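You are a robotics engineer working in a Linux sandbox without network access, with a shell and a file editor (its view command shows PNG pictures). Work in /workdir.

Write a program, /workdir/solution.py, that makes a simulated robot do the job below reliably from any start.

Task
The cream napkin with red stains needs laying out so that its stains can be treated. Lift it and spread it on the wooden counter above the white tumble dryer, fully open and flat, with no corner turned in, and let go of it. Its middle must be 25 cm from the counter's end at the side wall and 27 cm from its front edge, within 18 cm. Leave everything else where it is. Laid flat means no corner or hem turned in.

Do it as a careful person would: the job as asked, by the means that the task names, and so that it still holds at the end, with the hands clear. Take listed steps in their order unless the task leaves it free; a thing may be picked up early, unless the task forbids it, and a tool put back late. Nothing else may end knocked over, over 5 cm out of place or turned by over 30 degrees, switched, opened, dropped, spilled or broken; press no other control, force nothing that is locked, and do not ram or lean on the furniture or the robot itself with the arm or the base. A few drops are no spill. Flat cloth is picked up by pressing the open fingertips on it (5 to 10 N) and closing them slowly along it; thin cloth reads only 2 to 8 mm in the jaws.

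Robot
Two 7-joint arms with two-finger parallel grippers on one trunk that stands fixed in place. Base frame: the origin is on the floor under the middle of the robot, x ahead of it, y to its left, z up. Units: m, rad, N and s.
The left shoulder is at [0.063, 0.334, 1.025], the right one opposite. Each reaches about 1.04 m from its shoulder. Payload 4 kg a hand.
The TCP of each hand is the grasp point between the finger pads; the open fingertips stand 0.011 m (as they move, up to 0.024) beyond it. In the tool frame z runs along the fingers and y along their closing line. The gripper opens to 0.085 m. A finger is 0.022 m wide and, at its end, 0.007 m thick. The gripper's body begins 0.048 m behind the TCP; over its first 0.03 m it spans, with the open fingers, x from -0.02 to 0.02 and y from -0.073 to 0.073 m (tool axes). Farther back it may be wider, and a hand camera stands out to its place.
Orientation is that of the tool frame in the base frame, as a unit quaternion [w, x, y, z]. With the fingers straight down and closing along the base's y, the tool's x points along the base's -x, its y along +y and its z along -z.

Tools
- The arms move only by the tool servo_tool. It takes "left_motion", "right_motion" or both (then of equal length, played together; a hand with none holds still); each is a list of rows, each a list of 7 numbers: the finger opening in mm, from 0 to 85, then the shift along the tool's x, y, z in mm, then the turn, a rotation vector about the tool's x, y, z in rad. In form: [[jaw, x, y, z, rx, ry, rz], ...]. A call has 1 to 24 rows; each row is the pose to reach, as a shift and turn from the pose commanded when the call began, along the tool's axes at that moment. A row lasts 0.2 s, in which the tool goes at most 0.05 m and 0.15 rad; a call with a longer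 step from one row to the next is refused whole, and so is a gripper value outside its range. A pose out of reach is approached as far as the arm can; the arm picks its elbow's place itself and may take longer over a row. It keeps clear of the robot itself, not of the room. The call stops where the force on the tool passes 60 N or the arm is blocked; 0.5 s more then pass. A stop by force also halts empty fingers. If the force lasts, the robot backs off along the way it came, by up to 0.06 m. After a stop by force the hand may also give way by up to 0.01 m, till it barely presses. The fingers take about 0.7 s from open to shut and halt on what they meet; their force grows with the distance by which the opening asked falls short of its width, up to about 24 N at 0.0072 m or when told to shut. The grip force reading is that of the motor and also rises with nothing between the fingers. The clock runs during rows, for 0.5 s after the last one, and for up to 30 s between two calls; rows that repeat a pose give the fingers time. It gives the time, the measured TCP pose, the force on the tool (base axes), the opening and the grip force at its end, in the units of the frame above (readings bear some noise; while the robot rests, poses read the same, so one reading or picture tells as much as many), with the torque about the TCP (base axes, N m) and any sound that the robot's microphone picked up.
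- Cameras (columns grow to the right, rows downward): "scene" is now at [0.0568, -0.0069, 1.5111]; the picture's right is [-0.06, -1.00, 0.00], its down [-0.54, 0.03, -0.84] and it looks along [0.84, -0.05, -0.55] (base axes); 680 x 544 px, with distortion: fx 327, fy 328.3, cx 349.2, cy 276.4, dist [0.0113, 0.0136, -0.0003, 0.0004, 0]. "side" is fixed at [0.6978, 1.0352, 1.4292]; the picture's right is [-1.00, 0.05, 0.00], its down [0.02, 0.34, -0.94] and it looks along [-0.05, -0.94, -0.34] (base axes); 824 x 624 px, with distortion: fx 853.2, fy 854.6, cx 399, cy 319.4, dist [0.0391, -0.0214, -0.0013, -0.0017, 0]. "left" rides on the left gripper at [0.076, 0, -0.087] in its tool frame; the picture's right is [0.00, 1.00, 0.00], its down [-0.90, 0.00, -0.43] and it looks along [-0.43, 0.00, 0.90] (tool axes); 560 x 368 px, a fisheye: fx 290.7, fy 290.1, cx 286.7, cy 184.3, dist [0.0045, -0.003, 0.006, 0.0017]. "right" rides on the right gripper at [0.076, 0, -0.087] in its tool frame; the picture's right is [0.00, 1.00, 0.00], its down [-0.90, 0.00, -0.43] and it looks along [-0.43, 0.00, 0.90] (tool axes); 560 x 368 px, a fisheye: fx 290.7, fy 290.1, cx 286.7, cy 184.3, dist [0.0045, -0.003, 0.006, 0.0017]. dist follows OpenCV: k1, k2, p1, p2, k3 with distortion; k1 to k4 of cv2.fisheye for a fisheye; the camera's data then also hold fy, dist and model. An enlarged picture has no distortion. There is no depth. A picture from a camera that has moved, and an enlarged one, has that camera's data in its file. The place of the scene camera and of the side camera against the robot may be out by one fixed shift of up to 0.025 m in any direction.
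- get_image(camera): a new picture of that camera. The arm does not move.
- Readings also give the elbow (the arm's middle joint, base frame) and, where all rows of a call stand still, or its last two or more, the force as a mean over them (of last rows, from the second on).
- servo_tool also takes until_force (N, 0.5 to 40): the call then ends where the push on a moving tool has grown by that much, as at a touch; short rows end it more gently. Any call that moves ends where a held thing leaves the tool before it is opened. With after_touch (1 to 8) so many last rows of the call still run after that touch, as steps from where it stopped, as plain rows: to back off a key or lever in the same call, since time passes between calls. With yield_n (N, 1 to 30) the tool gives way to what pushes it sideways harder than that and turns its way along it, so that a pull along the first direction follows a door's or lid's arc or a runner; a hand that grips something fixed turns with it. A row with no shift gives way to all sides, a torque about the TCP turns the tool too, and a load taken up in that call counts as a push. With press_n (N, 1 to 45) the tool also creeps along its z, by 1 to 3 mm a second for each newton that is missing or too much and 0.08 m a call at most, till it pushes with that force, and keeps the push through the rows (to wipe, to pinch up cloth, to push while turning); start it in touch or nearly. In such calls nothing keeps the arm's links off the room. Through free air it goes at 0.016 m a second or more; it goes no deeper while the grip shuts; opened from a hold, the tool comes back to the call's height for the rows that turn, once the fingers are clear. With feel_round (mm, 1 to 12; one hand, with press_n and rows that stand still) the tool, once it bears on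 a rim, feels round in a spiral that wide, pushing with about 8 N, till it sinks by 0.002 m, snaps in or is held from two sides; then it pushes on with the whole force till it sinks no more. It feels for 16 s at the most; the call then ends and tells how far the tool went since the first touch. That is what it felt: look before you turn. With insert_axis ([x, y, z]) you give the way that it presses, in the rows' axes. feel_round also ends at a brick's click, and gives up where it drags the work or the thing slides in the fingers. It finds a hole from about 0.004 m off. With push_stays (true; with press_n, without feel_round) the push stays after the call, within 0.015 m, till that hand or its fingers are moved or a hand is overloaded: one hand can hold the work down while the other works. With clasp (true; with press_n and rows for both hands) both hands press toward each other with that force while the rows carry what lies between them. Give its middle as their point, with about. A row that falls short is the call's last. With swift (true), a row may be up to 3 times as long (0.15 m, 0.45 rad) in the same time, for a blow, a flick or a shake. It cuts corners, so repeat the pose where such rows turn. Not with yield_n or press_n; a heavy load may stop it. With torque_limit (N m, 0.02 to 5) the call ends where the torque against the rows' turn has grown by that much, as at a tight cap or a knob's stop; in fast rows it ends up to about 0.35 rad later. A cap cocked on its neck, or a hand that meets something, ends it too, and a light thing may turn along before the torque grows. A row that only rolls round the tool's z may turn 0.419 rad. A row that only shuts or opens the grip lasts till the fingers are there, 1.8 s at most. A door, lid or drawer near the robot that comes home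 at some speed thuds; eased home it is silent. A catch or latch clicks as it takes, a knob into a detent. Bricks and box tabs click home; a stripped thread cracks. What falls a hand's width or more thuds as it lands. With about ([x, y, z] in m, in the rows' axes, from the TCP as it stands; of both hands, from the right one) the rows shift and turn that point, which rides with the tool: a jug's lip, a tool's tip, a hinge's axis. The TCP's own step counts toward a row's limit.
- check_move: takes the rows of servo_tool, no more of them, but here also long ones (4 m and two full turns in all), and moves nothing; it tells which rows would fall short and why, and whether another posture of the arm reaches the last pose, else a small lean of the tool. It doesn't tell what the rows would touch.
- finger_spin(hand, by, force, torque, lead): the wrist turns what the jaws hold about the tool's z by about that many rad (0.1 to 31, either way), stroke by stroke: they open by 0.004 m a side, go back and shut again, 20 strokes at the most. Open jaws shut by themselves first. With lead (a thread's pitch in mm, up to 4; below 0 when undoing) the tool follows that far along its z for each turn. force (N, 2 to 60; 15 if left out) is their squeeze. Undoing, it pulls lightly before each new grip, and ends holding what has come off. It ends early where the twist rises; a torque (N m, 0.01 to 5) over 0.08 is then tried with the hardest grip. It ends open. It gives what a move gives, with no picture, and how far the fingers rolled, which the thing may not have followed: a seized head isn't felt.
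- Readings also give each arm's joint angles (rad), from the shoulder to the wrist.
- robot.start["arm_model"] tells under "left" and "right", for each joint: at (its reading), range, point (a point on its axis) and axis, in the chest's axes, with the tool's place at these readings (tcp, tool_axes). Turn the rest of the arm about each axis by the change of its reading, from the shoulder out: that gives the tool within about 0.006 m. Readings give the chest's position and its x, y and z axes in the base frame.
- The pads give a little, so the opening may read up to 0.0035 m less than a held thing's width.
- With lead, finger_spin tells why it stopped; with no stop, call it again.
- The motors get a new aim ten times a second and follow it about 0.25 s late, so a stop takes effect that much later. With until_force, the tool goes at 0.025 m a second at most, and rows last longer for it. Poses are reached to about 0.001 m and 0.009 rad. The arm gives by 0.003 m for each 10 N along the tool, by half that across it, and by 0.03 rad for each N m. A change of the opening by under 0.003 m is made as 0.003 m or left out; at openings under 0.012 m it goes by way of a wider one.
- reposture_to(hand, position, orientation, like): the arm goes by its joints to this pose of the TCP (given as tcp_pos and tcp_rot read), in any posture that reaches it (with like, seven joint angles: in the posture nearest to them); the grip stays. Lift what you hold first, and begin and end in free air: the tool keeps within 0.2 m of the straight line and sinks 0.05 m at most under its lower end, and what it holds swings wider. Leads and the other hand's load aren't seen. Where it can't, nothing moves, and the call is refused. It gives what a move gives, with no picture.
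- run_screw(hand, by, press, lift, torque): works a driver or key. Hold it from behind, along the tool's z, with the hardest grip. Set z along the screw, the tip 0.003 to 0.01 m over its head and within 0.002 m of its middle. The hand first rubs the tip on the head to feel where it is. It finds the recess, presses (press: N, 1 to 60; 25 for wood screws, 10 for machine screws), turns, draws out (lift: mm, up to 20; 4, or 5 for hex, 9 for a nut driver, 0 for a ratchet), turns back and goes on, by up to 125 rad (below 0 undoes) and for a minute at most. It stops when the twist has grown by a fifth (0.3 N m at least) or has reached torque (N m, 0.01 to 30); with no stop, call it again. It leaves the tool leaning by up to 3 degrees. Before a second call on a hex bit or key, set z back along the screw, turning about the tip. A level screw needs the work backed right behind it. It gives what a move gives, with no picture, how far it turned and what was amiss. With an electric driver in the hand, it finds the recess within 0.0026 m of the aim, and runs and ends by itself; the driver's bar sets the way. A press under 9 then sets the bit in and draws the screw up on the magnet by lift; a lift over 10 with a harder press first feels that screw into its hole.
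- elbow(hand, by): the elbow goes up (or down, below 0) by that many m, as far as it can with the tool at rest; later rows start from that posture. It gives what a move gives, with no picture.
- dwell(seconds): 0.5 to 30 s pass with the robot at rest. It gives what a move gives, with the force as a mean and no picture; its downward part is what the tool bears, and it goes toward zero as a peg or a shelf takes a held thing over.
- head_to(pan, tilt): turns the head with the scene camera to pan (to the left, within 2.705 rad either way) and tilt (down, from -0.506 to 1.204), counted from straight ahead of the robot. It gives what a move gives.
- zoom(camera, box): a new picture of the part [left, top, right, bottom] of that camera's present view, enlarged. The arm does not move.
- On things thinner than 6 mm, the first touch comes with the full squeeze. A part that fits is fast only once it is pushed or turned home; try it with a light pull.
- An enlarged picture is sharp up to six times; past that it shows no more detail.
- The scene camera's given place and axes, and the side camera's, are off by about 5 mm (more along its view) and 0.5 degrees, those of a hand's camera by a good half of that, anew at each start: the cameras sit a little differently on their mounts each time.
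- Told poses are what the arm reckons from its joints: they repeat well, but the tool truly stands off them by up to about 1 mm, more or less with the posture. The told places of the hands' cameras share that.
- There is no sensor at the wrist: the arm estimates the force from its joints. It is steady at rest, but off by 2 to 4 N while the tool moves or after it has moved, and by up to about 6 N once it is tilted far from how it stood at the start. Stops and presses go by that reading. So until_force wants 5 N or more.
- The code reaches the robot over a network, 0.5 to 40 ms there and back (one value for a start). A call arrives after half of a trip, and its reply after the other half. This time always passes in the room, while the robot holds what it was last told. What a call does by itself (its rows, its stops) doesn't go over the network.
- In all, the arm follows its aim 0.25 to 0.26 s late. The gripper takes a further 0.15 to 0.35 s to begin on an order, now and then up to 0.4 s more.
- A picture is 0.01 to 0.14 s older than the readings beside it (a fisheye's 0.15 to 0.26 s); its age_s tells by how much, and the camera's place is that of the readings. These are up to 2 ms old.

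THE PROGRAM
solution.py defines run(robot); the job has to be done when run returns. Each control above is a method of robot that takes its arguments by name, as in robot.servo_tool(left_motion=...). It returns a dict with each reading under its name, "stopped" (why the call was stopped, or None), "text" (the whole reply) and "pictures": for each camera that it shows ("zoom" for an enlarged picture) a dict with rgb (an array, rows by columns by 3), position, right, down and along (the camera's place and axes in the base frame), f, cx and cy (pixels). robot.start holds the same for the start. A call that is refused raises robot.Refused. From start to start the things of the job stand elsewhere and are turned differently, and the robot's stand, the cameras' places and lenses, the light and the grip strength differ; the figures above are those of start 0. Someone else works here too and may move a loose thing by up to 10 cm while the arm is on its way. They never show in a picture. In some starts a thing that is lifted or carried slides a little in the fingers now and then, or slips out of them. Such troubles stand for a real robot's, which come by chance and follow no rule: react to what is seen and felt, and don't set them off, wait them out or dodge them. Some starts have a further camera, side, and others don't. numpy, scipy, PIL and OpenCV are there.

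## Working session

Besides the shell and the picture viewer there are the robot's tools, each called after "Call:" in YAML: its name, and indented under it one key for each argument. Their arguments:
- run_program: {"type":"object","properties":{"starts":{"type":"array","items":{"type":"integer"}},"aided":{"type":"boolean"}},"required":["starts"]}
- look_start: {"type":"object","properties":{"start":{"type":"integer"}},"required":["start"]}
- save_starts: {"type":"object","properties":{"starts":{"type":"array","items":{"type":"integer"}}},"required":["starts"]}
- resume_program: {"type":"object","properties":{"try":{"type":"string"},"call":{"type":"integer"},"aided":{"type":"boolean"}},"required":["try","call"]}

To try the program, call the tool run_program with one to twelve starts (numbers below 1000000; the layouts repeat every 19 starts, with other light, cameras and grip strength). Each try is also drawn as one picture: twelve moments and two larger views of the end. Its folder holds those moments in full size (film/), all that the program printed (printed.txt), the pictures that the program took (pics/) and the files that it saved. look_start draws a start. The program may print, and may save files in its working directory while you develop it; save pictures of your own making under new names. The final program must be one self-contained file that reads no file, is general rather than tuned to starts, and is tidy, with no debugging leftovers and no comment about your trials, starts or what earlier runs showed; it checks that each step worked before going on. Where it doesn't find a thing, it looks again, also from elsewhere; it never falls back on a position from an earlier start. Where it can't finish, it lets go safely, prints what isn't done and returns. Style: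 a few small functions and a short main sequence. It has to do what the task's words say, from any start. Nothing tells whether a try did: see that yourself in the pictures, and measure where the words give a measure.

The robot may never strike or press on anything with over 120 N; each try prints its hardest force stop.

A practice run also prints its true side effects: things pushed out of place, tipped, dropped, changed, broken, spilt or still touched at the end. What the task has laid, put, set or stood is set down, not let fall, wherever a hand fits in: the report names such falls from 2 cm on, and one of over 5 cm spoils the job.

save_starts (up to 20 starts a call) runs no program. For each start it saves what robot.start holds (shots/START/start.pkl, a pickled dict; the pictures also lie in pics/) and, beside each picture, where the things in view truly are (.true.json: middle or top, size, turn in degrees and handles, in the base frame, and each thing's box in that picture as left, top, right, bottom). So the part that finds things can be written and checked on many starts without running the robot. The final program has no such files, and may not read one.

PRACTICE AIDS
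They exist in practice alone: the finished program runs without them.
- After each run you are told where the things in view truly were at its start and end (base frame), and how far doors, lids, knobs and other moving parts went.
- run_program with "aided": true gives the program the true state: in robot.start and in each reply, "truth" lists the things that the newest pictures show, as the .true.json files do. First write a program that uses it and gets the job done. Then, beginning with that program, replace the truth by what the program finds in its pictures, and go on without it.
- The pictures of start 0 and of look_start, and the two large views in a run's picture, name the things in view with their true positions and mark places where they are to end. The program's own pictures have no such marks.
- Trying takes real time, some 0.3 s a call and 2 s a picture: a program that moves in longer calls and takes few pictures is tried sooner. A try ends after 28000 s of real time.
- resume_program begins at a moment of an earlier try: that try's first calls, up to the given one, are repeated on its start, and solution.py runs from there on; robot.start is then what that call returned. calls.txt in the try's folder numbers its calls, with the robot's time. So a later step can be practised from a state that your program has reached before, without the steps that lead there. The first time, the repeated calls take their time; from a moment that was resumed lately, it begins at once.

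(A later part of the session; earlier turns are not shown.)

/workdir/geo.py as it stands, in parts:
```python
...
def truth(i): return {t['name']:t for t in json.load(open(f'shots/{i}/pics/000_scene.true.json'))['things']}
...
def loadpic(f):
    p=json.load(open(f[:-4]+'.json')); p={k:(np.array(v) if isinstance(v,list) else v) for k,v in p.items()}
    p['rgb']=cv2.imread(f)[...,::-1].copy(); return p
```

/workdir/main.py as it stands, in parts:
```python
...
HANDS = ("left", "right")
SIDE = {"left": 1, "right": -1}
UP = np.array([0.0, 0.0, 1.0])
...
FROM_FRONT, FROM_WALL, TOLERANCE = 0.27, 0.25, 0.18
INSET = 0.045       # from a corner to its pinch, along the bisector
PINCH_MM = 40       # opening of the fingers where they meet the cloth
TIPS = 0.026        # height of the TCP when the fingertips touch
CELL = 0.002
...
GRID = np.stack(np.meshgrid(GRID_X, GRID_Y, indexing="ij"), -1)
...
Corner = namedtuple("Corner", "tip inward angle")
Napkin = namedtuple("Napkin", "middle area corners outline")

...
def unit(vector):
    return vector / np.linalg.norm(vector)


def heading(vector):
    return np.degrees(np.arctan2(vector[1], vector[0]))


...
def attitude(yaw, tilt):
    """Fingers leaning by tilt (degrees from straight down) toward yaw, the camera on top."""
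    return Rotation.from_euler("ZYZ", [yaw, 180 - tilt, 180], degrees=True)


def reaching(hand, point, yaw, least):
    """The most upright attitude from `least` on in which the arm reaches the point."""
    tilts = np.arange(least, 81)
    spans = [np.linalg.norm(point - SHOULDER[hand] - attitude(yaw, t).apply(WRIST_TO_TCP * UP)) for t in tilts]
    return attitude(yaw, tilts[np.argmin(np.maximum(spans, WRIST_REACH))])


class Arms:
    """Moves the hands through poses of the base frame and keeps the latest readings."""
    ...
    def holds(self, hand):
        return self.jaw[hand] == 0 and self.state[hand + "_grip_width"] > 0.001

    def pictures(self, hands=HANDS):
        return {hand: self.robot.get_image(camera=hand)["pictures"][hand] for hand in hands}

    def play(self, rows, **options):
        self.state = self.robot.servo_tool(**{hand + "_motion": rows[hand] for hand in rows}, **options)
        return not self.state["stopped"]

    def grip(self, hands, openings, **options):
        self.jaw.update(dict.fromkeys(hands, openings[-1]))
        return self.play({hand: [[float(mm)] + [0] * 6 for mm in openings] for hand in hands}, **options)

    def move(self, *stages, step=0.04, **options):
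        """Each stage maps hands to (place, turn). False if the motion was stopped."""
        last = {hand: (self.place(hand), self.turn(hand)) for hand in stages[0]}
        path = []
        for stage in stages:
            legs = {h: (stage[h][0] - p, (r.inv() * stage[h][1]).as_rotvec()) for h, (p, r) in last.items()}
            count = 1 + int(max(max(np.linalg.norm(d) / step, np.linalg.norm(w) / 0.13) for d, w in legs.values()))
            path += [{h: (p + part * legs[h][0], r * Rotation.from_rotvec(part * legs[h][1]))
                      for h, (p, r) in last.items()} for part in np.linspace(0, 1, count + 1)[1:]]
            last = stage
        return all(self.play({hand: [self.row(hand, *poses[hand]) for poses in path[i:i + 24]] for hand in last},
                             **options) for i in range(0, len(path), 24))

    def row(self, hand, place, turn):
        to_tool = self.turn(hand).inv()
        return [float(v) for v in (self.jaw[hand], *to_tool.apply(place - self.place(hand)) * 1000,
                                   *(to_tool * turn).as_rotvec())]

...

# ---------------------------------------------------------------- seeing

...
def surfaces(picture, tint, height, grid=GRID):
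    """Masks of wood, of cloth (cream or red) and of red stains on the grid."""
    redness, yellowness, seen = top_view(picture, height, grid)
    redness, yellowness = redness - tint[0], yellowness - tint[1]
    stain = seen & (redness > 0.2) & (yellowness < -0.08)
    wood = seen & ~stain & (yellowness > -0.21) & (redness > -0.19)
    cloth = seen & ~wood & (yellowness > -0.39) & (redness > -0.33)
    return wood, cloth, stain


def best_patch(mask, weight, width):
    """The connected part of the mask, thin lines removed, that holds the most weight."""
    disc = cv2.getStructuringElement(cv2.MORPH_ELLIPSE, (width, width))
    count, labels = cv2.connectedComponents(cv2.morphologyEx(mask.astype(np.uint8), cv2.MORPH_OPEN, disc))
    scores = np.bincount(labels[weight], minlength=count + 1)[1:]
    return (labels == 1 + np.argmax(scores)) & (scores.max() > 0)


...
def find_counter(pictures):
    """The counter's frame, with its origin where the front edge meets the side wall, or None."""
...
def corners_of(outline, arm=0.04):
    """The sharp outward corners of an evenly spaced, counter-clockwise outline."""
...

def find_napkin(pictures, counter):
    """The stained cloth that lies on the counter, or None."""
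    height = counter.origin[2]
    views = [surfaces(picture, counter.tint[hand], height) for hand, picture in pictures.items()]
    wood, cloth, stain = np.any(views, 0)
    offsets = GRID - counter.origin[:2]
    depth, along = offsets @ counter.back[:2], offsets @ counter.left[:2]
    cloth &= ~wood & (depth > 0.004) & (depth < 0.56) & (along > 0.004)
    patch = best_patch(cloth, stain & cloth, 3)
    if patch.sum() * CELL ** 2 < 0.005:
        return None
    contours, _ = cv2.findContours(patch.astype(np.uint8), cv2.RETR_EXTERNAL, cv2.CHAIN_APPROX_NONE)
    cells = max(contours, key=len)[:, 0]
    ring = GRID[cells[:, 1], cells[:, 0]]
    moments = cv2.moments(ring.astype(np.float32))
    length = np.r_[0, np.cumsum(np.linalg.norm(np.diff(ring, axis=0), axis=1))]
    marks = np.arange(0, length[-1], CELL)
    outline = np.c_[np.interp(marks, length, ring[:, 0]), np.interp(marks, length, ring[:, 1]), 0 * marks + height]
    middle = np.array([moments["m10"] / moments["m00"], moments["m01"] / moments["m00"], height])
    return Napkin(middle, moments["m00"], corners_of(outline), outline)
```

View /workdir/view/a.png

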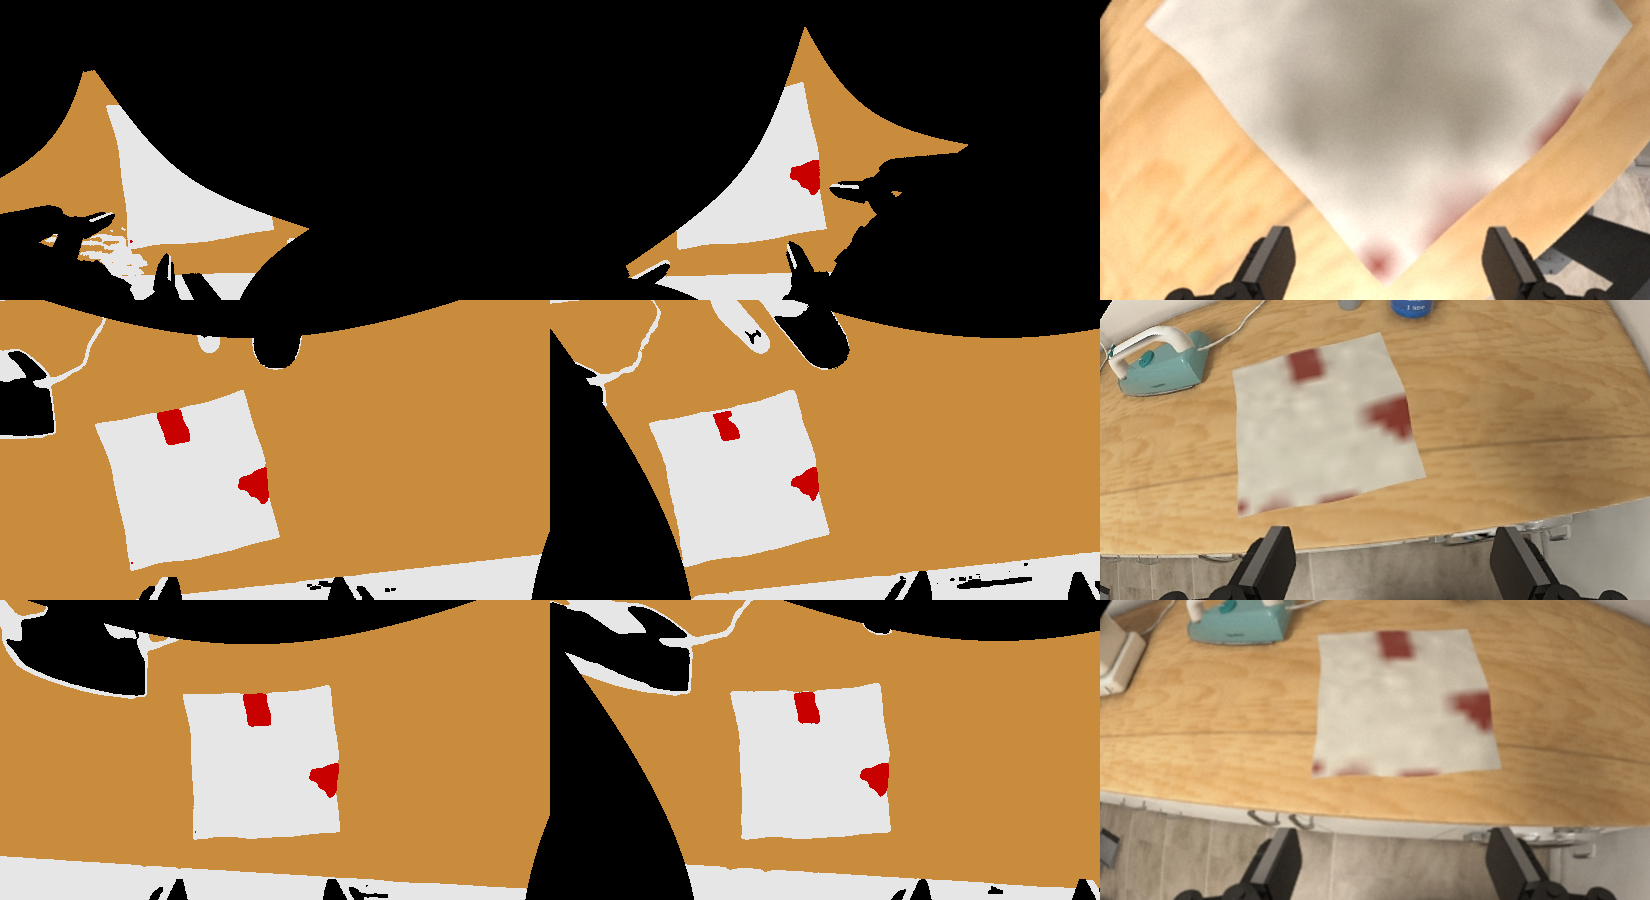

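```bash
cd /workdir; python3 - <<'E'
s=open('main.py').read()
s=s.replace('''    wood = seen & ~stain & (yellowness > -0.21) & (redness > -0.19)
''','''    wood = seen & ~stain & (yellowness > -0.2)
''')
s=s.replace('Napkin = namedtuple("Napkin", "middle area corners outline")','Napkin = namedtuple("Napkin", "middle area corners mask")')
a=s.index('    def grip(self'); b=s.index('    def move(self')
s=s[:a]+s[b:]
a=s.index('    def row(self'); b=s.index('# ---------------------------------------------------------------- seeing')
s=s[:a]+'''    def slide(self, shifts, count, jaw=None, **options):
        """Shifts hands in `count` even rows, while their fingers go evenly to the opening `jaw`."""
        rows = {hand: [self.row(hand, self.place(hand) + part * by, self.turn(hand))
                       for part in np.linspace(0, 1, count + 1)[1:]] for hand, by in shifts.items()}
        for hand in shifts if jaw is not None else ():
            for row, opening in zip(rows[hand], np.linspace(self.jaw[hand], jaw, count + 1)[1:]):
                row[0] = float(opening)
            rows[hand] += rows[hand][-1:] * 3
            self.jaw[hand] = jaw
        return self.play(rows, **options)

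    def row(self, hand, place, turn):
        to_tool = self.turn(hand).inv()
        return [float(v) for v in (self.jaw[hand], *to_tool.apply(place - self.place(hand)) * 1000,
                                   *(to_tool * turn).as_rotvec())]


'''+s[b:]
a=s.index('def find_napkin')
s=s[:a]+'''def on_counter(counter):
    """Each grid cell's distance from the front edge and from the side wall."""
    offsets = GRID - counter.origin[:2]
    return offsets @ counter.back[:2], offsets @ counter.left[:2]


def find_napkin(pictures, counter):
    """The stained cloth on the counter, from the camera that has the better view of it, or None."""
    height, (depth, along) = counter.origin[2], on_counter(counter)
    patches = []
    for hand, picture in pictures.items():
        wood, cloth, stain = surfaces(picture, counter.tint[hand], height)
        cloth &= (depth > 0.004) & (depth < 0.56) & (along > 0.004)
        patch = best_patch(cloth, stain & cloth, 5)
        if patch.sum() * CELL ** 2 > 0.005:
            rim = cv2.dilate(patch.astype(np.uint8), np.ones((7, 7))).astype(bool) & ~patch
            distance = np.linalg.norm(GRID[patch].mean(0) - picture["position"][:2])
            patches.append((wood[rim].mean() - 0.3 * distance, patch))
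    if not patches:
        return None
    patch = max(patches, key=lambda entry: entry[0])[1]
    contours, _ = cv2.findContours(patch.astype(np.uint8), cv2.RETR_EXTERNAL, cv2.CHAIN_APPROX_NONE)
    cells = max(contours, key=len)[:, 0]
    ring = GRID[cells[:, 1], cells[:, 0]]
    length = np.r_[0, np.cumsum(np.linalg.norm(np.diff(ring, axis=0), axis=1))]
    marks = np.arange(0, length[-1], CELL)
    outline = np.c_[np.interp(marks, length, ring[:, 0]), np.interp(marks, length, ring[:, 1]), 0 * marks + height]
    return Napkin(np.r_[GRID[patch].mean(0), height], patch.sum() * CELL ** 2, corners_of(outline), patch)


def drift(picture, tint, napkin, corner, span=50, search=20):
    """How far a close view shows the cloth round a corner from where it was seen before."""
    i, j = np.round((corner.tip + 0.04 * corner.inward)[:2] / CELL - GRID[0, 0] / CELL).astype(int)
    cells = np.arange(-span - search, span + search + 1)
    grid = GRID[0, 0] + CELL * np.stack(np.meshgrid(i + cells, j + cells, indexing="ij"), -1)
    wood, cloth, _ = surfaces(picture, tint, corner.tip[2], grid)
    before = np.pad(napkin.mask, span)[i:i + 2 * span + 1, j:j + 2 * span + 1]
    fit = cv2.matchTemplate(np.float32(cloth) - wood, 2 * np.float32(before) - 1, cv2.TM_CCORR)
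    return np.r_[CELL * (np.array(np.unravel_index(fit.argmax(), fit.shape)) - search), 0]


def lies_flat(napkin, full_area):
    """True if the outline is the whole square, with all four corners out."""
    if len(napkin.corners) != 4 or napkin.area < 0.96 * full_area:
        return False
    tips = np.array([corner.tip for corner in napkin.corners])
    diagonals = np.linalg.norm(tips[:2] - tips[2:], axis=1)
    return diagonals.min() > 0.965 * np.sqrt(2 * full_area) and max(c.angle for c in napkin.corners) < 110


# ---------------------------------------------------------------- steps

def lookout(hand, y=0.0, x=0.42):
    return np.array([x, np.clip(y, -0.12, 0.3) + 0.18 * SIDE[hand], 1.25]), attitude(0, 50)


def get_ready(arms):
    """Turns both hands camera up, with the elbows raised and away from the wall."""
    for hand in HANDS:
        place, turn = lookout(hand)
        arms.state = arms.robot.reposture_to(hand=hand, position=place.tolist(), like=[0.4, -0.2, 0, 1.7, 0, 0.9, 0.3],
                                             orientation=np.roll(turn.as_quat(), 1).tolist())


def search(arms, find, y=0.0):
    """Looks with both hands, from other places too, until `find` makes out something."""
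    for dy, x in ((0, 0.42), (0.2, 0.45), (-0.2, 0.38), (0.4, 0.42), (0, 0.5)):
        arms.move({hand: lookout(hand, y + dy, x) for hand in HANDS})
        found = find(arms.pictures())
        if found:
            return found


def near_corners(napkin, counter):
    """The ends of the edge that faces the robot, one for each hand."""
    pairs = zip(napkin.corners, napkin.corners[1:] + napkin.corners[:1])
    left, right = max(pairs, key=lambda pair: unit(pair[0].tip - pair[1].tip) @ counter.left)
    return {"left": left, "right": right}


def pinch(arms, counter, napkin, corners):
    """Presses the open fingertips on the cloth inside each corner and shuts them. True if all hold."""
    def above(height):
        return {hand: (spots[hand] + height * UP, turns[hand]) for hand in corners}

    def drifts():
        return {hand: drift(picture, counter.tint[hand], napkin, corners[hand])
                for hand, picture in arms.pictures(corners).items()}

    spots = {hand: corner.tip + INSET * corner.inward for hand, corner in corners.items()}
    turns = {hand: reaching(hand, spots[hand] + 0.08 * UP, heading(corners[hand].inward), 15) for hand in corners}
    if not arms.move(above(0.08)):
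        return False
    seen = drifts()
    if max(map(np.linalg.norm, seen.values())) > 0.025:
        return False
    arms.slide({hand: spots[hand] + seen[hand] + (TIPS + 0.015) * UP - arms.place(hand) for hand in corners},
               3, PINCH_MM)
    for hand in corners:
        if arms.slide({hand: -0.035 * UP}, 10, until_force=5):
            return False
    counter.origin[2] = np.mean([arms.place(hand)[2] for hand in corners]) - TIPS
    if any(np.linalg.norm(now - seen[hand]) > 0.015 for hand, now in drifts().items()):
        return False
    middle = np.mean([arms.place(hand) for hand in corners], 0)
    arms.slide(dict.fromkeys(corners, 0 * UP), 4, press_n=7)
    arms.slide({hand: 0.1 * (middle - arms.place(hand)) * (1 - UP) for hand in corners}, 12, 0, press_n=7)
    arms.slide(dict.fromkeys(corners, 0.03 * UP), 4)
    return all(arms.holds(hand) for hand in corners)


def carry_and_lay(arms, counter, spot, side):
    """Lifts the held edge till the cloth hangs free, then lays it from the back toward the front."""
    def stage(middle, height, yaws, tilt):
        places = {hand: middle + SIDE[hand] * half * counter.left + height * UP for hand in HANDS}
        return {hand: (places[hand], reaching(hand, places[hand], heading(counter.back) + yaw, tilt))
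                for hand, yaw in zip(HANDS, yaws)}

    half = np.linalg.norm(arms.place("left") - arms.place("right")) / 2
    start = (arms.place("left") + arms.place("right")) / 2 - counter.origin
    lane = counter.origin + 0.2 * counter.back
    near = spot - (side / 2 - 0.065) * counter.back
    far = near + (side - 0.075) * counter.back
    legs = [[stage(lane + start @ counter.left * counter.left, side - 0.01, (-35, 35), 30)],
            [stage(lane + (spot - lane) @ counter.left * counter.left, side - 0.01, (-35, 10), 30),
             stage(far, side - 0.02, (-30, 10), 45)],
            [stage(far, side - 0.055, (-30, 10), 45), stage(near, TIPS + 0.004, (-45, 30), 8)]]
    return all(arms.move(*leg, step=0.018) and all(map(arms.holds, HANDS)) for leg in legs)


def smooth_out(arms, counter):
    """Opens the fingers on the counter and draws both corners outward to take the folds out."""
    arms.slide(dict.fromkeys(HANDS, 0 * UP), 4, press_n=4)
    arms.slide({hand: 0.012 * SIDE[hand] * counter.left for hand in HANDS}, 8, PINCH_MM - 4, press_n=4)
    arms.slide({hand: 0.01 * SIDE[hand] * counter.left - 0.028 * counter.back for hand in HANDS}, 10, press_n=4)


def withdraw(arms):
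    arms.slide(dict.fromkeys(HANDS, 0.06 * UP), 4)
    arms.slide(dict.fromkeys(HANDS, 0.06 * UP), 3, 85)


def run(robot):
    arms = Arms(robot)
    get_ready(arms)
    counter = search(arms, find_counter)
    napkin = search(arms, lambda pictures: find_napkin(pictures, counter))
    full_area = napkin.area
    goal = counter.origin + FROM_FRONT * counter.back + FROM_WALL * counter.left
    spot = goal - 0.045 * counter.back + 0.035 * counter.left
    for _ in range(3):
        if pinch(arms, counter, napkin, near_corners(napkin, counter)):
            break
        withdraw(arms)
        napkin = search(arms, lambda pictures: find_napkin(pictures, counter), napkin.middle[1])
    spot[2] = counter.origin[2]
    if not carry_and_lay(arms, counter, spot, np.sqrt(full_area)):
        print("lost", arms.state["stopped"], [arms.holds(hand) for hand in HANDS])
        arms.pictures()
        robot.get_image(camera="scene")
        return
    smooth_out(arms, counter)
    withdraw(arms)
    napkin = search(arms, lambda pictures: find_napkin(pictures, counter), spot[1])
    print("flat", lies_flat(napkin, full_area), round(napkin.area / full_area, 3), round(np.linalg.norm(napkin.middle - goal), 3))
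'''
open('main.py','w').write(s)
E
cat > dev.py <<'E'


# ======== development wrapper
import time as _time
class _Log:
    def __init__(s,robot):
        s._r=robot; s.start=robot.start; s.Refused=robot.Refused; s.f=open('log.txt','w'); s.n=0
    def __getattr__(s,name):
        fn=getattr(s._r,name)
        def call(**kw):
            import sys
            who=[]; fr=sys._getframe(1)
            while fr and len(who)<9:
                if fr.f_code.co_name not in('play','<genexpr>','<dictcomp>','<listcomp>','<lambda>','run','spread') and 'solution' in fr.f_code.co_filename: who.append(fr.f_code.co_name)
                fr=fr.f_back
            s.n+=1
            try: r=fn(**kw)
            except Exception as e:
                s.f.write(f'#{s.n} {name} REFUSED {e}\n'); s.f.flush(); raise
            o={k:v for k,v in kw.items() if 'motion' not in k and k not in('like','orientation','position')}
            s.f.write(f"#{s.n} [{r.get('time_s',0):.1f}] {'<'.join(who)} {name} {o} stop={r['stopped']}\n")
            if name!='get_image':
                f=lambda v,n=3:' '.join(f'{x:.{n}f}' for x in v)
                for h in HANDS:
                    if name!='servo_tool' or h+'_motion' in kw:
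                        s.f.write(f"     {h[0]} {f(r[h+'_tcp_pos'])} F {f(r[h+'_force'],1)} w {r[h+'_grip_width']} el {f(r[h+'_elbow'],2)} q {f(r[h+'_joint angles'],1)}\n")
                t=r.get('truth') or []
                for x in (t['things'] if isinstance(t,dict) else t):
                    if 'napkin' in x['name']: s.f.write(f"     T {x['centre']} top {x['top_z']} open {x.get('lies_open')} {x.get('own_corners')}\n")
                for l in r['text'].split('\n'):
                    if 'sound' in l or 'heard' in l or 'short' in l: s.f.write('     ! '+l+'\n')
            s.f.flush(); return r
        return call
_note=[None]
def _wrap(name):
    fn=globals()[name]
    def g(*a,**k):
        r=fn(*a,**k)
        if isinstance(r,Napkin): txt=f"mid {r.middle.round(3)} area {r.area:.4f} "+' '.join(f'{c.tip[:2].round(3)}/{heading(c.inward):.0f}/{c.angle:.0f}' for c in r.corners)
        else: txt=repr(r)
        _note[0].f.write(f'   > {name}: {txt}\n'); _note[0].f.flush(); return r
    globals()[name]=g
for _n in ('find_counter','find_napkin','drift','lies_flat','pinch','carry_and_lay','near_corners','choose_spot','loose_corner'):
    if _n in globals(): _wrap(_n)
_run=run
def run(robot):
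    np.set_printoptions(precision=3,suppress=True,linewidth=250)
    _note[0]=_Log(robot); _run(_note[0])
E
cat > t_see.py <<'E'
from geo import truth,loadpic
from main import *
import time
np.set_printoptions(precision=3,suppress=True,linewidth=200)
for i in range(1,13):
    T=truth(i); c=np.array(T['stained napkin']['corners'])
    t=np.array(T['folding space']['top'])
    P=lambda a,b:dict(left=loadpic(f'runs/004_start{i}/pics/{a}_left.png'),right=loadpic(f'runs/004_start{i}/pics/{b}_right.png'))
    p=P('005','006'); C=find_counter(p)
    N=find_napkin(p,C)
    err=lambda k:np.round(1000*min((k-q for q in c),key=np.linalg.norm)[:2]).astype(int).tolist()
    print(i,'goal err',C.origin+.27*C.back+.25*C.left-t,'area %.4f'%N.area,[(err(k.tip),round(k.angle)) for k in N.corners],lies_flat(N,N.area),end=' ')
    p=P('008','009'); K=near_corners(N,C)
    print([(h,err(K[h].tip+drift(p[h],C.tint[h],N,K[h])),round(heading(K[h].inward))) for h in HANDS])
E
python3 t_see.py
```

```text
1 goal err [0.002 0.011 0.004] area 0.0864 [([3, 10], 86), ([-8, 5], 83), ([-7, -5], 69), ([4, -7], 81)] True [('left', [8, -9], -38), ('right', [3, 10], 51)]
2 goal err [-0.     0.015  0.001] area 0.0891 [([12, 0], 90), ([4, 5], 81), ([1, -4], 73), ([11, -4], 81)] True [('left', [9, -6], -36), ('right', [10, 8], 54)]
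3 goal err [-0.001 -0.006 -0.001] area 0.0910 [([5, -10], 82), ([4, -4], 86), ([1, -4], 83), ([2, -6], 72)] True [('left', [9, -10], -33), ('right', [4, 6], 60)]
4 goal err [-0.002  0.011  0.004] area 0.0869 [([3, 1], 86), ([-5, 1], 84), ([-9, -11], 72), ([3, -12], 81)] True [('left', [17, -6], -32), ('right', [5, 9], 56)]
5 goal err [-0.005  0.007 -0.001] area 0.0901 [([0, 4], 91), ([-7, 2], 81), ([-7, -2], 73), ([2, 0], 82)] True [('left', [2, 2], -45), ('right', [4, 2], 45)]
6 goal err [-0.003  0.007 -0.001] area 0.0933 [([5, -1], 86), ([5, 1], 83), ([2, 3], 73), ([3, 3], 81)] True [('left', [5, 1], -36), ('right', [9, 3], 51)]
7 goal err [-0.006  0.001 -0.002] area 0.0908 [([-1, 3], 90), ([-4, -1], 82), ([-3, 0], 72), ([0, -1], 81)] True [('left', [8, 1], -36), ('right', [3, 5], 54)]
8 goal err [-0.003  0.01   0.007] area 0.0881 [([7, 0], 83), ([-4, 2], 82), ([-5, -9], 71), ([6, -5], 89)] True [('left', [14, -3], -31), ('right', [11, 6], 57)]
9 goal err [-0.004  0.01   0.004] area 0.0869 [([5, -15], 78), ([0, 6], 85), ([-7, 0], 83), ([-7, -9], 75)] True [('left', [5, -15], -35), ('right', [0, 8], 56)]
10 goal err [-0.002  0.018  0.007] area 0.0854 [([1, 9], 89), ([-8, 6], 83), ([-12, -7], 77), ([2, -9], 81)] True [('left', [6, -9], -40), ('right', [5, 11], 50)]
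11 goal err [-0.005  0.012  0.004] area 0.0874 [([1, -8], 81), ([-2, 6], 87), ([-13, 0], 80), ([-8, -6], 74)] True [('left', [11, -8], -32), ('right', [0, 8], 57)]
12 goal err [0.001 0.01  0.007] area 0.0849 [([9, 0], 83), ([-10, 3], 82), ([-16, -12], 78), ([0, -14], 83)] True [('left', [2, -12], -41), ('right', [13, 2], 50)]
```

```bash
cd /workdir; cat > t_d.py <<'E'
from geo import truth,loadpic
from main import *
np.set_printoptions(precision=3,suppress=True,linewidth=200)
res={}
for i in range(1,13):
    T=truth(i); c=np.array(T['stained napkin']['corners'])
    P=lambda a,b:dict(left=loadpic(f'runs/004_start{i}/pics/{a}_left.png'),right=loadpic(f'runs/004_start{i}/pics/{b}_right.png'))
    p=P('005','006'); C=find_counter(p); q=P('008','009')
    err=lambda k:np.round(1000*min((k-q for q in c),key=np.linalg.norm)[:2]).astype(int)
    for tz in (0,1):
        if tz: C.origin[2]=0.911
        N=find_napkin(p,C); K=near_corners(N,C)
        for h in HANDS:
            res.setdefault((tz,'survey',h),[]).append(err(K[h].tip))
            for span in (50,35,28):
                res.setdefault((tz,span,h),[]).append(err(K[h].tip+drift(q[h],C.tint[h],N,K[h],span)))
for k,v in res.items(): v=np.array(v); print(k,v.mean(0).round(1),v.std(0).round(1),abs(v).max(0))
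E
python3 t_d.py
```

```text
(0, 'survey', 'left') [ 3.5 -6.8] [2.9 5.4] [11 15]
(0, 50, 'left') [ 8.  -6.2] [4.3 5.2] [17 15]
(0, 35, 'left') [ 2.3 -6.8] [3.1 5.4] [ 7 15]
(0, 28, 'left') [ 2.3 -6.5] [3.1 5.2] [ 7 15]
(0, 'survey', 'right') [3.4 2.8] [4.1 4.1] [12 10]
(0, 50, 'right') [5.6 6.5] [4.1 2.9] [13 11]
(0, 35, 'right') [5.6 6.5] [4.1 2.9] [13 11]
(0, 28, 'right') [5.4 6.5] [3.9 2.9] [13 11]
(1, 'survey', 'left') [ 3.8 -6.2] [3.7 4.2] [11 14]
(1, 50, 'left') [ 8.6 -5.9] [5.1 3.8] [18 12]
(1, 35, 'left') [ 1.9 -6.2] [3.  3.7] [ 7 11]
(1, 28, 'left') [ 1.6 -6.1] [3.  3.8] [ 7 11]
(1, 'survey', 'right') [4.  1.8] [3.2 2.5] [12  7]
(1, 50, 'right') [5.  5.6] [2.6 2.6] [10  9]
(1, 35, 'right') [4.8 5.6] [2.7 2.6] [10  9]
(1, 28, 'right') [4.8 5.6] [2.3 2.6] [9 9]
```

```bash
cd /workdir; sed -i 's/span=50/span=32/; s/^INSET = 0.045 /INSET = 0.04  /' main.py; cat main.py dev.py > solution.py
```

```text
(no output)
```

Call:
run_program:
  starts: [2,3,6,11,12,13,14,15]
  aided: true

```text
start 2: the program ran to its end; ended at 74 s after 31 calls; force stops 0; side effects: none; picture: runs/005_start2/film.png
truly, at the start (base frame, m): stained napkin middle [0.749, 0.239, 0.91], its own corners [[0.885, 0.414, 0.911], [0.585, 0.376, 0.911], [0.617, 0.074, 0.911], [0.918, 0.112, 0.911]], 100% lying open; folding space top [0.797, -0.33, 0.91], turned -90.0 degrees; utility light switch middle [0.195, -0.565, 1.15], turned to 20.0 degrees (shut 0.0, open 20.0)
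truly, at the end (base frame, m): stained napkin middle [0.742, -0.276, 0.911], its own corners [[0.903, -0.124, 0.911], [0.602, -0.12, 0.911], [0.588, -0.415, 0.911], [0.844, -0.404, 0.911]], 99% lying open; folding space top [0.797, -0.33, 0.91], turned -90.0 degrees; utility light switch middle [0.195, -0.565, 1.15], turned to 20.0 degrees (shut 0.0, open 20.0)
truly, parts that move: utility light switch turns from 0 (shut) to 20 (open) degrees: 20 at the start, 20 to 20 on the way, 20 at the end; tumble dryer water tank slides from 0 (shut) to 200 (open) mm: 0 at the start, 0 to 0 on the way, 0 at the end; iron heat dial turns from 0 (shut) to 270 (open) degrees: 0 at the start, 0 to 0 on the way, 0 at the end; tumble dryer program dial turns from 0 (shut) to 315 (open) degrees: -0 at the start, -0 to -0 on the way, -0 at the end; laundry cupboard right door turns from 0 (shut) to 100 (open) degrees: 0 at the start, 0 to 0 on the way, 0 at the end; tumble dryer power button slides from 0 (shut) to 2 (open) mm: -0 at the start, -0 to -0 on the way, -0 at the end; tumble dryer start button slides from 0 (shut) to 2 (open) mm: -0 at the start, -0 to -0 on the way, -0 at the end
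flat False 0.989 0.059

start 3: the program ran to its end; ended at 68 s after 31 calls; force stops 0; side effects: none; picture: runs/005_start3/film.png
truly, at the start (base frame, m): stained napkin middle [0.682, 0.324, 0.91], its own corners [[0.797, 0.514, 0.911], [0.503, 0.44, 0.911], [0.572, 0.144, 0.911], [0.865, 0.218, 0.911]], 100% lying open; folding space top [0.798, -0.235, 0.91], turned -83.0 degrees; tumble dryer water tank middle [0.595, 0.021, 0.768], slid to 0.0 (shut 0.0, open 0.2); tumble dryer program dial middle [0.534, -0.17, 0.776], turned to -0.0 degrees (shut 0.0, open 315.0)
truly, at the end (base frame, m): stained napkin middle [0.756, -0.196, 0.911], its own corners [[0.894, -0.023, 0.911], [0.596, -0.058, 0.911], [0.621, -0.353, 0.913], [0.922, -0.326, 0.912]], 100% lying open; folding space top [0.798, -0.235, 0.91], turned -83.0 degrees
truly, parts that move: tumble dryer water tank slides from 0 (shut) to 200 (open) mm: 0 at the start, 0 to 0 on the way, 0 at the end; tumble dryer program dial turns from 0 (shut) to 315 (open) degrees: -0 at the start, -0 to -0 on the way, -0 at the end; iron heat dial turns from 0 (shut) to 270 (open) degrees: 0 at the start, 0 to 0 on the way, 0 at the end; laundry cupboard right door turns from 0 (shut) to 100 (open) degrees: 0 at the start, 0 to 0 on the way, 0 at the end; tumble dryer power button slides from 0 (shut) to 2 (open) mm: -0 at the start, -0 to -0 on the way, -0 at the end; tumble dryer start button slides from 0 (shut) to 2 (open) mm: -0 at the start, -0 to -0 on the way, -0 at the end
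flat True 1.027 0.041

start 6: the program ran to its end; ended at 54 s after 26 calls; force stops 0; side effects: stained napkin is still touched; picture: runs/005_start6/film.png
truly, at the start (base frame, m): stained napkin middle [0.727, 0.305, 0.91], its own corners [[0.865, 0.479, 0.911], [0.565, 0.443, 0.911], [0.594, 0.141, 0.911], [0.895, 0.176, 0.911]], 100% lying open; folding space top [0.77, -0.265, 0.91], turned -91.0 degrees; utility light switch middle [0.167, -0.494, 1.15], turned to 20.0 degrees (shut 0.0, open 20.0); tumble dryer program dial middle [0.517, -0.166, 0.776], turned to -0.0 degrees (shut 0.0, open 315.0)
truly, at the end (base frame, m): stained napkin middle [0.861, -0.213, 1.009], its own corners [[0.91, -0.07, 0.924], [0.798, -0.109, 1.077], [0.779, -0.314, 1.08], [0.882, -0.356, 0.911]], 27% lying open; folding space top [0.77, -0.265, 0.91], turned -91.0 degrees; laundry liquid cap middle [0.965, 0.102, 1.139], turned -91.0 degrees; laundry liquid bottle middle [0.965, 0.102, 1.028], turned -91.0 degrees; dosing cup middle [0.987, 0.232, 0.94], turned 179.0 degrees; tumble dryer water tank middle [0.602, 0.016, 0.768], slid to 0.0 (shut 0.0, open 0.2)
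truly, parts that move: utility light switch turns from 0 (shut) to 20 (open) degrees: 20 at the start, 20 to 20 on the way, 20 at the end; tumble dryer program dial turns from 0 (shut) to 315 (open) degrees: -0 at the start, -0 to -0 on the way, -0 at the end; tumble dryer water tank slides from 0 (shut) to 200 (open) mm: 0 at the start, 0 to 0 on the way, 0 at the end; iron heat dial turns from 0 (shut) to 270 (open) degrees: 0 at the start, 0 to 0 on the way, 0 at the end; laundry cupboard right door turns from 0 (shut) to 100 (open) degrees: 0 at the start, 0 to 0 on the way, 0 at the end
lost stopped in row 8 (right hand): the arm was blocked (upper arm on something outside); the commanded pose is now the measured one [True, True]

start 11: the program ran to its end; ended at 57 s after 26 calls; force stops 0; side effects: stained napkin is still touched; picture: runs/005_start11/film.png
truly, at the start (base frame, m): stained napkin middle [0.701, 0.356, 0.91], its own corners [[0.82, 0.544, 0.911], [0.525, 0.477, 0.911], [0.586, 0.179, 0.911], [0.881, 0.246, 0.911]], 100% lying open; folding space top [0.803, -0.206, 0.91], turned -85.0 degrees; utility light switch middle [0.227, -0.497, 1.15], turned to 20.0 degrees (shut 0.0, open 20.0); tumble dryer program dial middle [0.541, -0.134, 0.776], turned to -0.0 degrees (shut 0.0, open 315.0)
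truly, at the end (base frame, m): stained napkin middle [0.845, -0.15, 0.96], its own corners [[0.883, 0.003, 0.911], [0.751, -0.037, 1.028], [0.744, -0.26, 1.023], [0.924, -0.288, 0.911]], 51% lying open; folding space top [0.803, -0.206, 0.91], turned -85.0 degrees; laundry liquid bottle middle [1.043, 0.026, 1.028], turned -85.0 degrees; laundry liquid cap middle [1.043, 0.026, 1.139], turned -85.0 degrees; tumble dryer water tank middle [0.607, 0.056, 0.768], slid to 0.0 (shut 0.0, open 0.2); dosing cup middle [1.051, 0.157, 0.94], turned -175.0 degrees; tumble dryer power button middle [0.563, -0.288, 0.76], slid to -0.0 (shut 0.0, open 0.002); tumble dryer program dial middle [0.541, -0.134, 0.776], turned to -0.0 degrees (shut 0.0, open 315.0); tumble dryer start button middle [0.573, -0.392, 0.76], slid to -0.0 (shut 0.0, open 0.002)
truly, parts that move: utility light switch turns from 0 (shut) to 20 (open) degrees: 20 at the start, 20 to 20 on the way, 20 at the end; tumble dryer program dial turns from 0 (shut) to 315 (open) degrees: -0 at the start, -0 to -0 on the way, -0 at the end; tumble dryer water tank slides from 0 (shut) to 200 (open) mm: 0 at the start, 0 to 0 on the way, 0 at the end; iron heat dial turns from 0 (shut) to 270 (open) degrees: 0 at the start, 0 to 0 on the way, 0 at the end; laundry cupboard right door turns from 0 (shut) to 100 (open) degrees: 0 at the start, 0 to 0 on the way, 0 at the end; tumble dryer power button slides from 0 (shut) to 2 (open) mm: -0 at the start, -0 to -0 on the way, -0 at the end; tumble dryer start button slides from 0 (shut) to 2 (open) mm: -0 at the start, -0 to -0 on the way, -0 at the end
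lost stopped in row 12 (right hand): the arm was blocked (upper arm on something outside); the commanded pose is now the measured one [True, True]

start 12: the program ran to its end; ended at 68 s after 31 calls; force stops 0; side effects: none; picture: runs/005_start12/film.png
truly, at the start (base frame, m): stained napkin middle [0.726, 0.177, 0.91], its own corners [[0.873, 0.344, 0.911], [0.571, 0.323, 0.911], [0.585, 0.02, 0.911], [0.887, 0.04, 0.911]], 100% lying open; folding space top [0.741, -0.394, 0.91], turned -94.0 degrees; utility light switch middle [0.127, -0.593, 1.15], turned to 20.0 degrees (shut 0.0, open 20.0)
truly, at the end (base frame, m): stained napkin middle [0.7, -0.347, 0.912], its own corners [[0.876, -0.215, 0.911], [0.576, -0.179, 0.911], [0.533, -0.46, 0.911], [0.778, -0.49, 0.912]], 92% lying open; folding space top [0.741, -0.394, 0.91], turned -94.0 degrees; utility light switch middle [0.127, -0.593, 1.15], turned to 20.0 degrees (shut 0.0, open 20.0)
truly, parts that move: utility light switch turns from 0 (shut) to 20 (open) degrees: 20 at the start, 20 to 20 on the way, 20 at the end; tumble dryer water tank slides from 0 (shut) to 200 (open) mm: 0 at the start, 0 to 0 on the way, 0 at the end; iron heat dial turns from 0 (shut) to 270 (open) degrees: 0 at the start, 0 to 0 on the way, 0 at the end; tumble dryer program dial turns from 0 (shut) to 315 (open) degrees: -0 at the start, -0 to -0 on the way, -0 at the end; laundry cupboard right door turns from 0 (shut) to 100 (open) degrees: 0 at the start, 0 to 0 on the way, 0 at the end
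flat False 0.98 0.048

start 13: the program ran to its end; ended at 52 s after 26 calls; force stops 0; side effects: stained napkin is still touched; picture: runs/005_start13/film.png
truly, at the start (base frame, m): stained napkin middle [0.747, 0.212, 0.91], its own corners [[0.901, 0.372, 0.911], [0.598, 0.366, 0.911], [0.599, 0.062, 0.911], [0.901, 0.068, 0.911]], 100% lying open; folding space top [0.735, -0.359, 0.91], turned -96.0 degrees; utility light switch middle [0.112, -0.529, 1.15], turned to 20.0 degrees (shut 0.0, open 20.0); tumble dryer water tank middle [0.595, -0.063, 0.768], slid to 0.0 (shut 0.0, open 0.2)
truly, at the end (base frame, m): stained napkin middle [0.819, -0.33, 0.994], its own corners [[0.865, -0.174, 0.911], [0.769, -0.209, 1.061], [0.728, -0.413, 1.063], [0.847, -0.476, 0.911]], 35% lying open; folding space top [0.735, -0.359, 0.91], turned -96.0 degrees; tumble dryer water tank middle [0.595, -0.063, 0.768], slid to 0.0 (shut 0.0, open 0.2); laundry liquid cap middle [1.046, 0.086, 1.139], turned -96.0 degrees; laundry liquid bottle middle [1.046, 0.086, 1.028], turned -96.0 degrees; tumble dryer program dial middle [0.492, -0.237, 0.776], turned to -0.0 degrees (shut 0.0, open 315.0)
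truly, parts that move: utility light switch turns from 0 (shut) to 20 (open) degrees: 20 at the start, 20 to 20 on the way, 20 at the end; tumble dryer water tank slides from 0 (shut) to 200 (open) mm: 0 at the start, 0 to 0 on the way, 0 at the end; iron heat dial turns from 0 (shut) to 270 (open) degrees: 0 at the start, 0 to 0 on the way, 0 at the end; tumble dryer program dial turns from 0 (shut) to 315 (open) degrees: -0 at the start, -0 to -0 on the way, -0 at the end; laundry cupboard right door turns from 0 (shut) to 100 (open) degrees: 0 at the start, 0 to 0 on the way, 0 at the end; tumble dryer start button slides from 0 (shut) to 2 (open) mm: -0 at the start, -0 to -0 on the way, -0 at the end
lost stopped in row 8 (right hand): the arm was blocked (upper arm on something outside); the commanded pose is now the measured one [True, True]

start 14: the program ran to its end; ended at 77 s after 31 calls; force stops 0; side effects: none; picture: runs/005_start14/film.png
truly, at the start (base frame, m): stained napkin middle [0.728, 0.213, 0.91], its own corners [[0.873, 0.38, 0.911], [0.572, 0.358, 0.911], [0.587, 0.055, 0.911], [0.889, 0.077, 0.911]], 100% lying open; folding space top [0.745, -0.359, 0.91], turned -93.0 degrees; tumble dryer water tank middle [0.59, -0.07, 0.768], slid to 0.0 (shut 0.0, open 0.2); utility light switch middle [0.132, -0.56, 1.15], turned to 20.0 degrees (shut 0.0, open 20.0)
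truly, at the end (base frame, m): stained napkin middle [0.713, -0.31, 0.912], its own corners [[0.839, -0.163, 0.911], [0.585, -0.146, 0.911], [0.55, -0.434, 0.912], [0.803, -0.464, 0.911]], 93% lying open; folding space top [0.745, -0.359, 0.91], turned -93.0 degrees; utility light switch middle [0.132, -0.56, 1.15], turned to 20.0 degrees (shut 0.0, open 20.0)
truly, parts that move: tumble dryer water tank slides from 0 (shut) to 200 (open) mm: 0 at the start, 0 to 0 on the way, 0 at the end; utility light switch turns from 0 (shut) to 20 (open) degrees: 20 at the start, 20 to 20 on the way, 20 at the end; iron heat dial turns from 0 (shut) to 270 (open) degrees: 0 at the start, 0 to 0 on the way, 0 at the end; tumble dryer program dial turns from 0 (shut) to 315 (open) degrees: -0 at the start, -0 to -0 on the way, -0 at the end; laundry cupboard right door turns from 0 (shut) to 100 (open) degrees: 0 at the start, 0 to 0 on the way, 0 at the end; tumble dryer power button slides from 0 (shut) to 2 (open) mm: -0 at the start, -0 to -0 on the way, -0 at the end
flat False 0.965 0.048

start 15: the program ran to its end; ended at 80 s after 31 calls; force stops 0; side effects: none; picture: runs/005_start15/film.png
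truly, at the start (base frame, m): stained napkin middle [0.735, 0.234, 0.91], its own corners [[0.872, 0.408, 0.911], [0.572, 0.372, 0.911], [0.602, 0.07, 0.911], [0.903, 0.106, 0.911]], 100% lying open; folding space top [0.778, -0.336, 0.91], turned -91.0 degrees
truly, at the end (base frame, m): stained napkin middle [0.737, -0.286, 0.914], its own corners [[0.839, -0.133, 0.911], [0.597, -0.133, 0.914], [0.591, -0.424, 0.911], [0.85, -0.413, 0.911]], 88% lying open; folding space top [0.778, -0.336, 0.91], turned -91.0 degrees
truly, parts that move: tumble dryer water tank slides from 0 (shut) to 200 (open) mm: 0 at the start, 0 to 0 on the way, 0 at the end; iron heat dial turns from 0 (shut) to 270 (open) degrees: 0 at the start, 0 to 0 on the way, 0 at the end; tumble dryer program dial turns from 0 (shut) to 315 (open) degrees: -0 at the start, -0 to -0 on the way, -0 at the end; laundry cupboard right door turns from 0 (shut) to 100 (open) degrees: 0 at the start, 0 to 0 on the way, 0 at the end; tumble dryer power button slides from 0 (shut) to 2 (open) mm: -0 at the start, -0 to -0 on the way, -0 at the end; tumble dryer start button slides from 0 (shut) to 2 (open) mm: -0 at the start, -0 to -0 on the way, -0 at the end
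flat False 0.868 0.042
```

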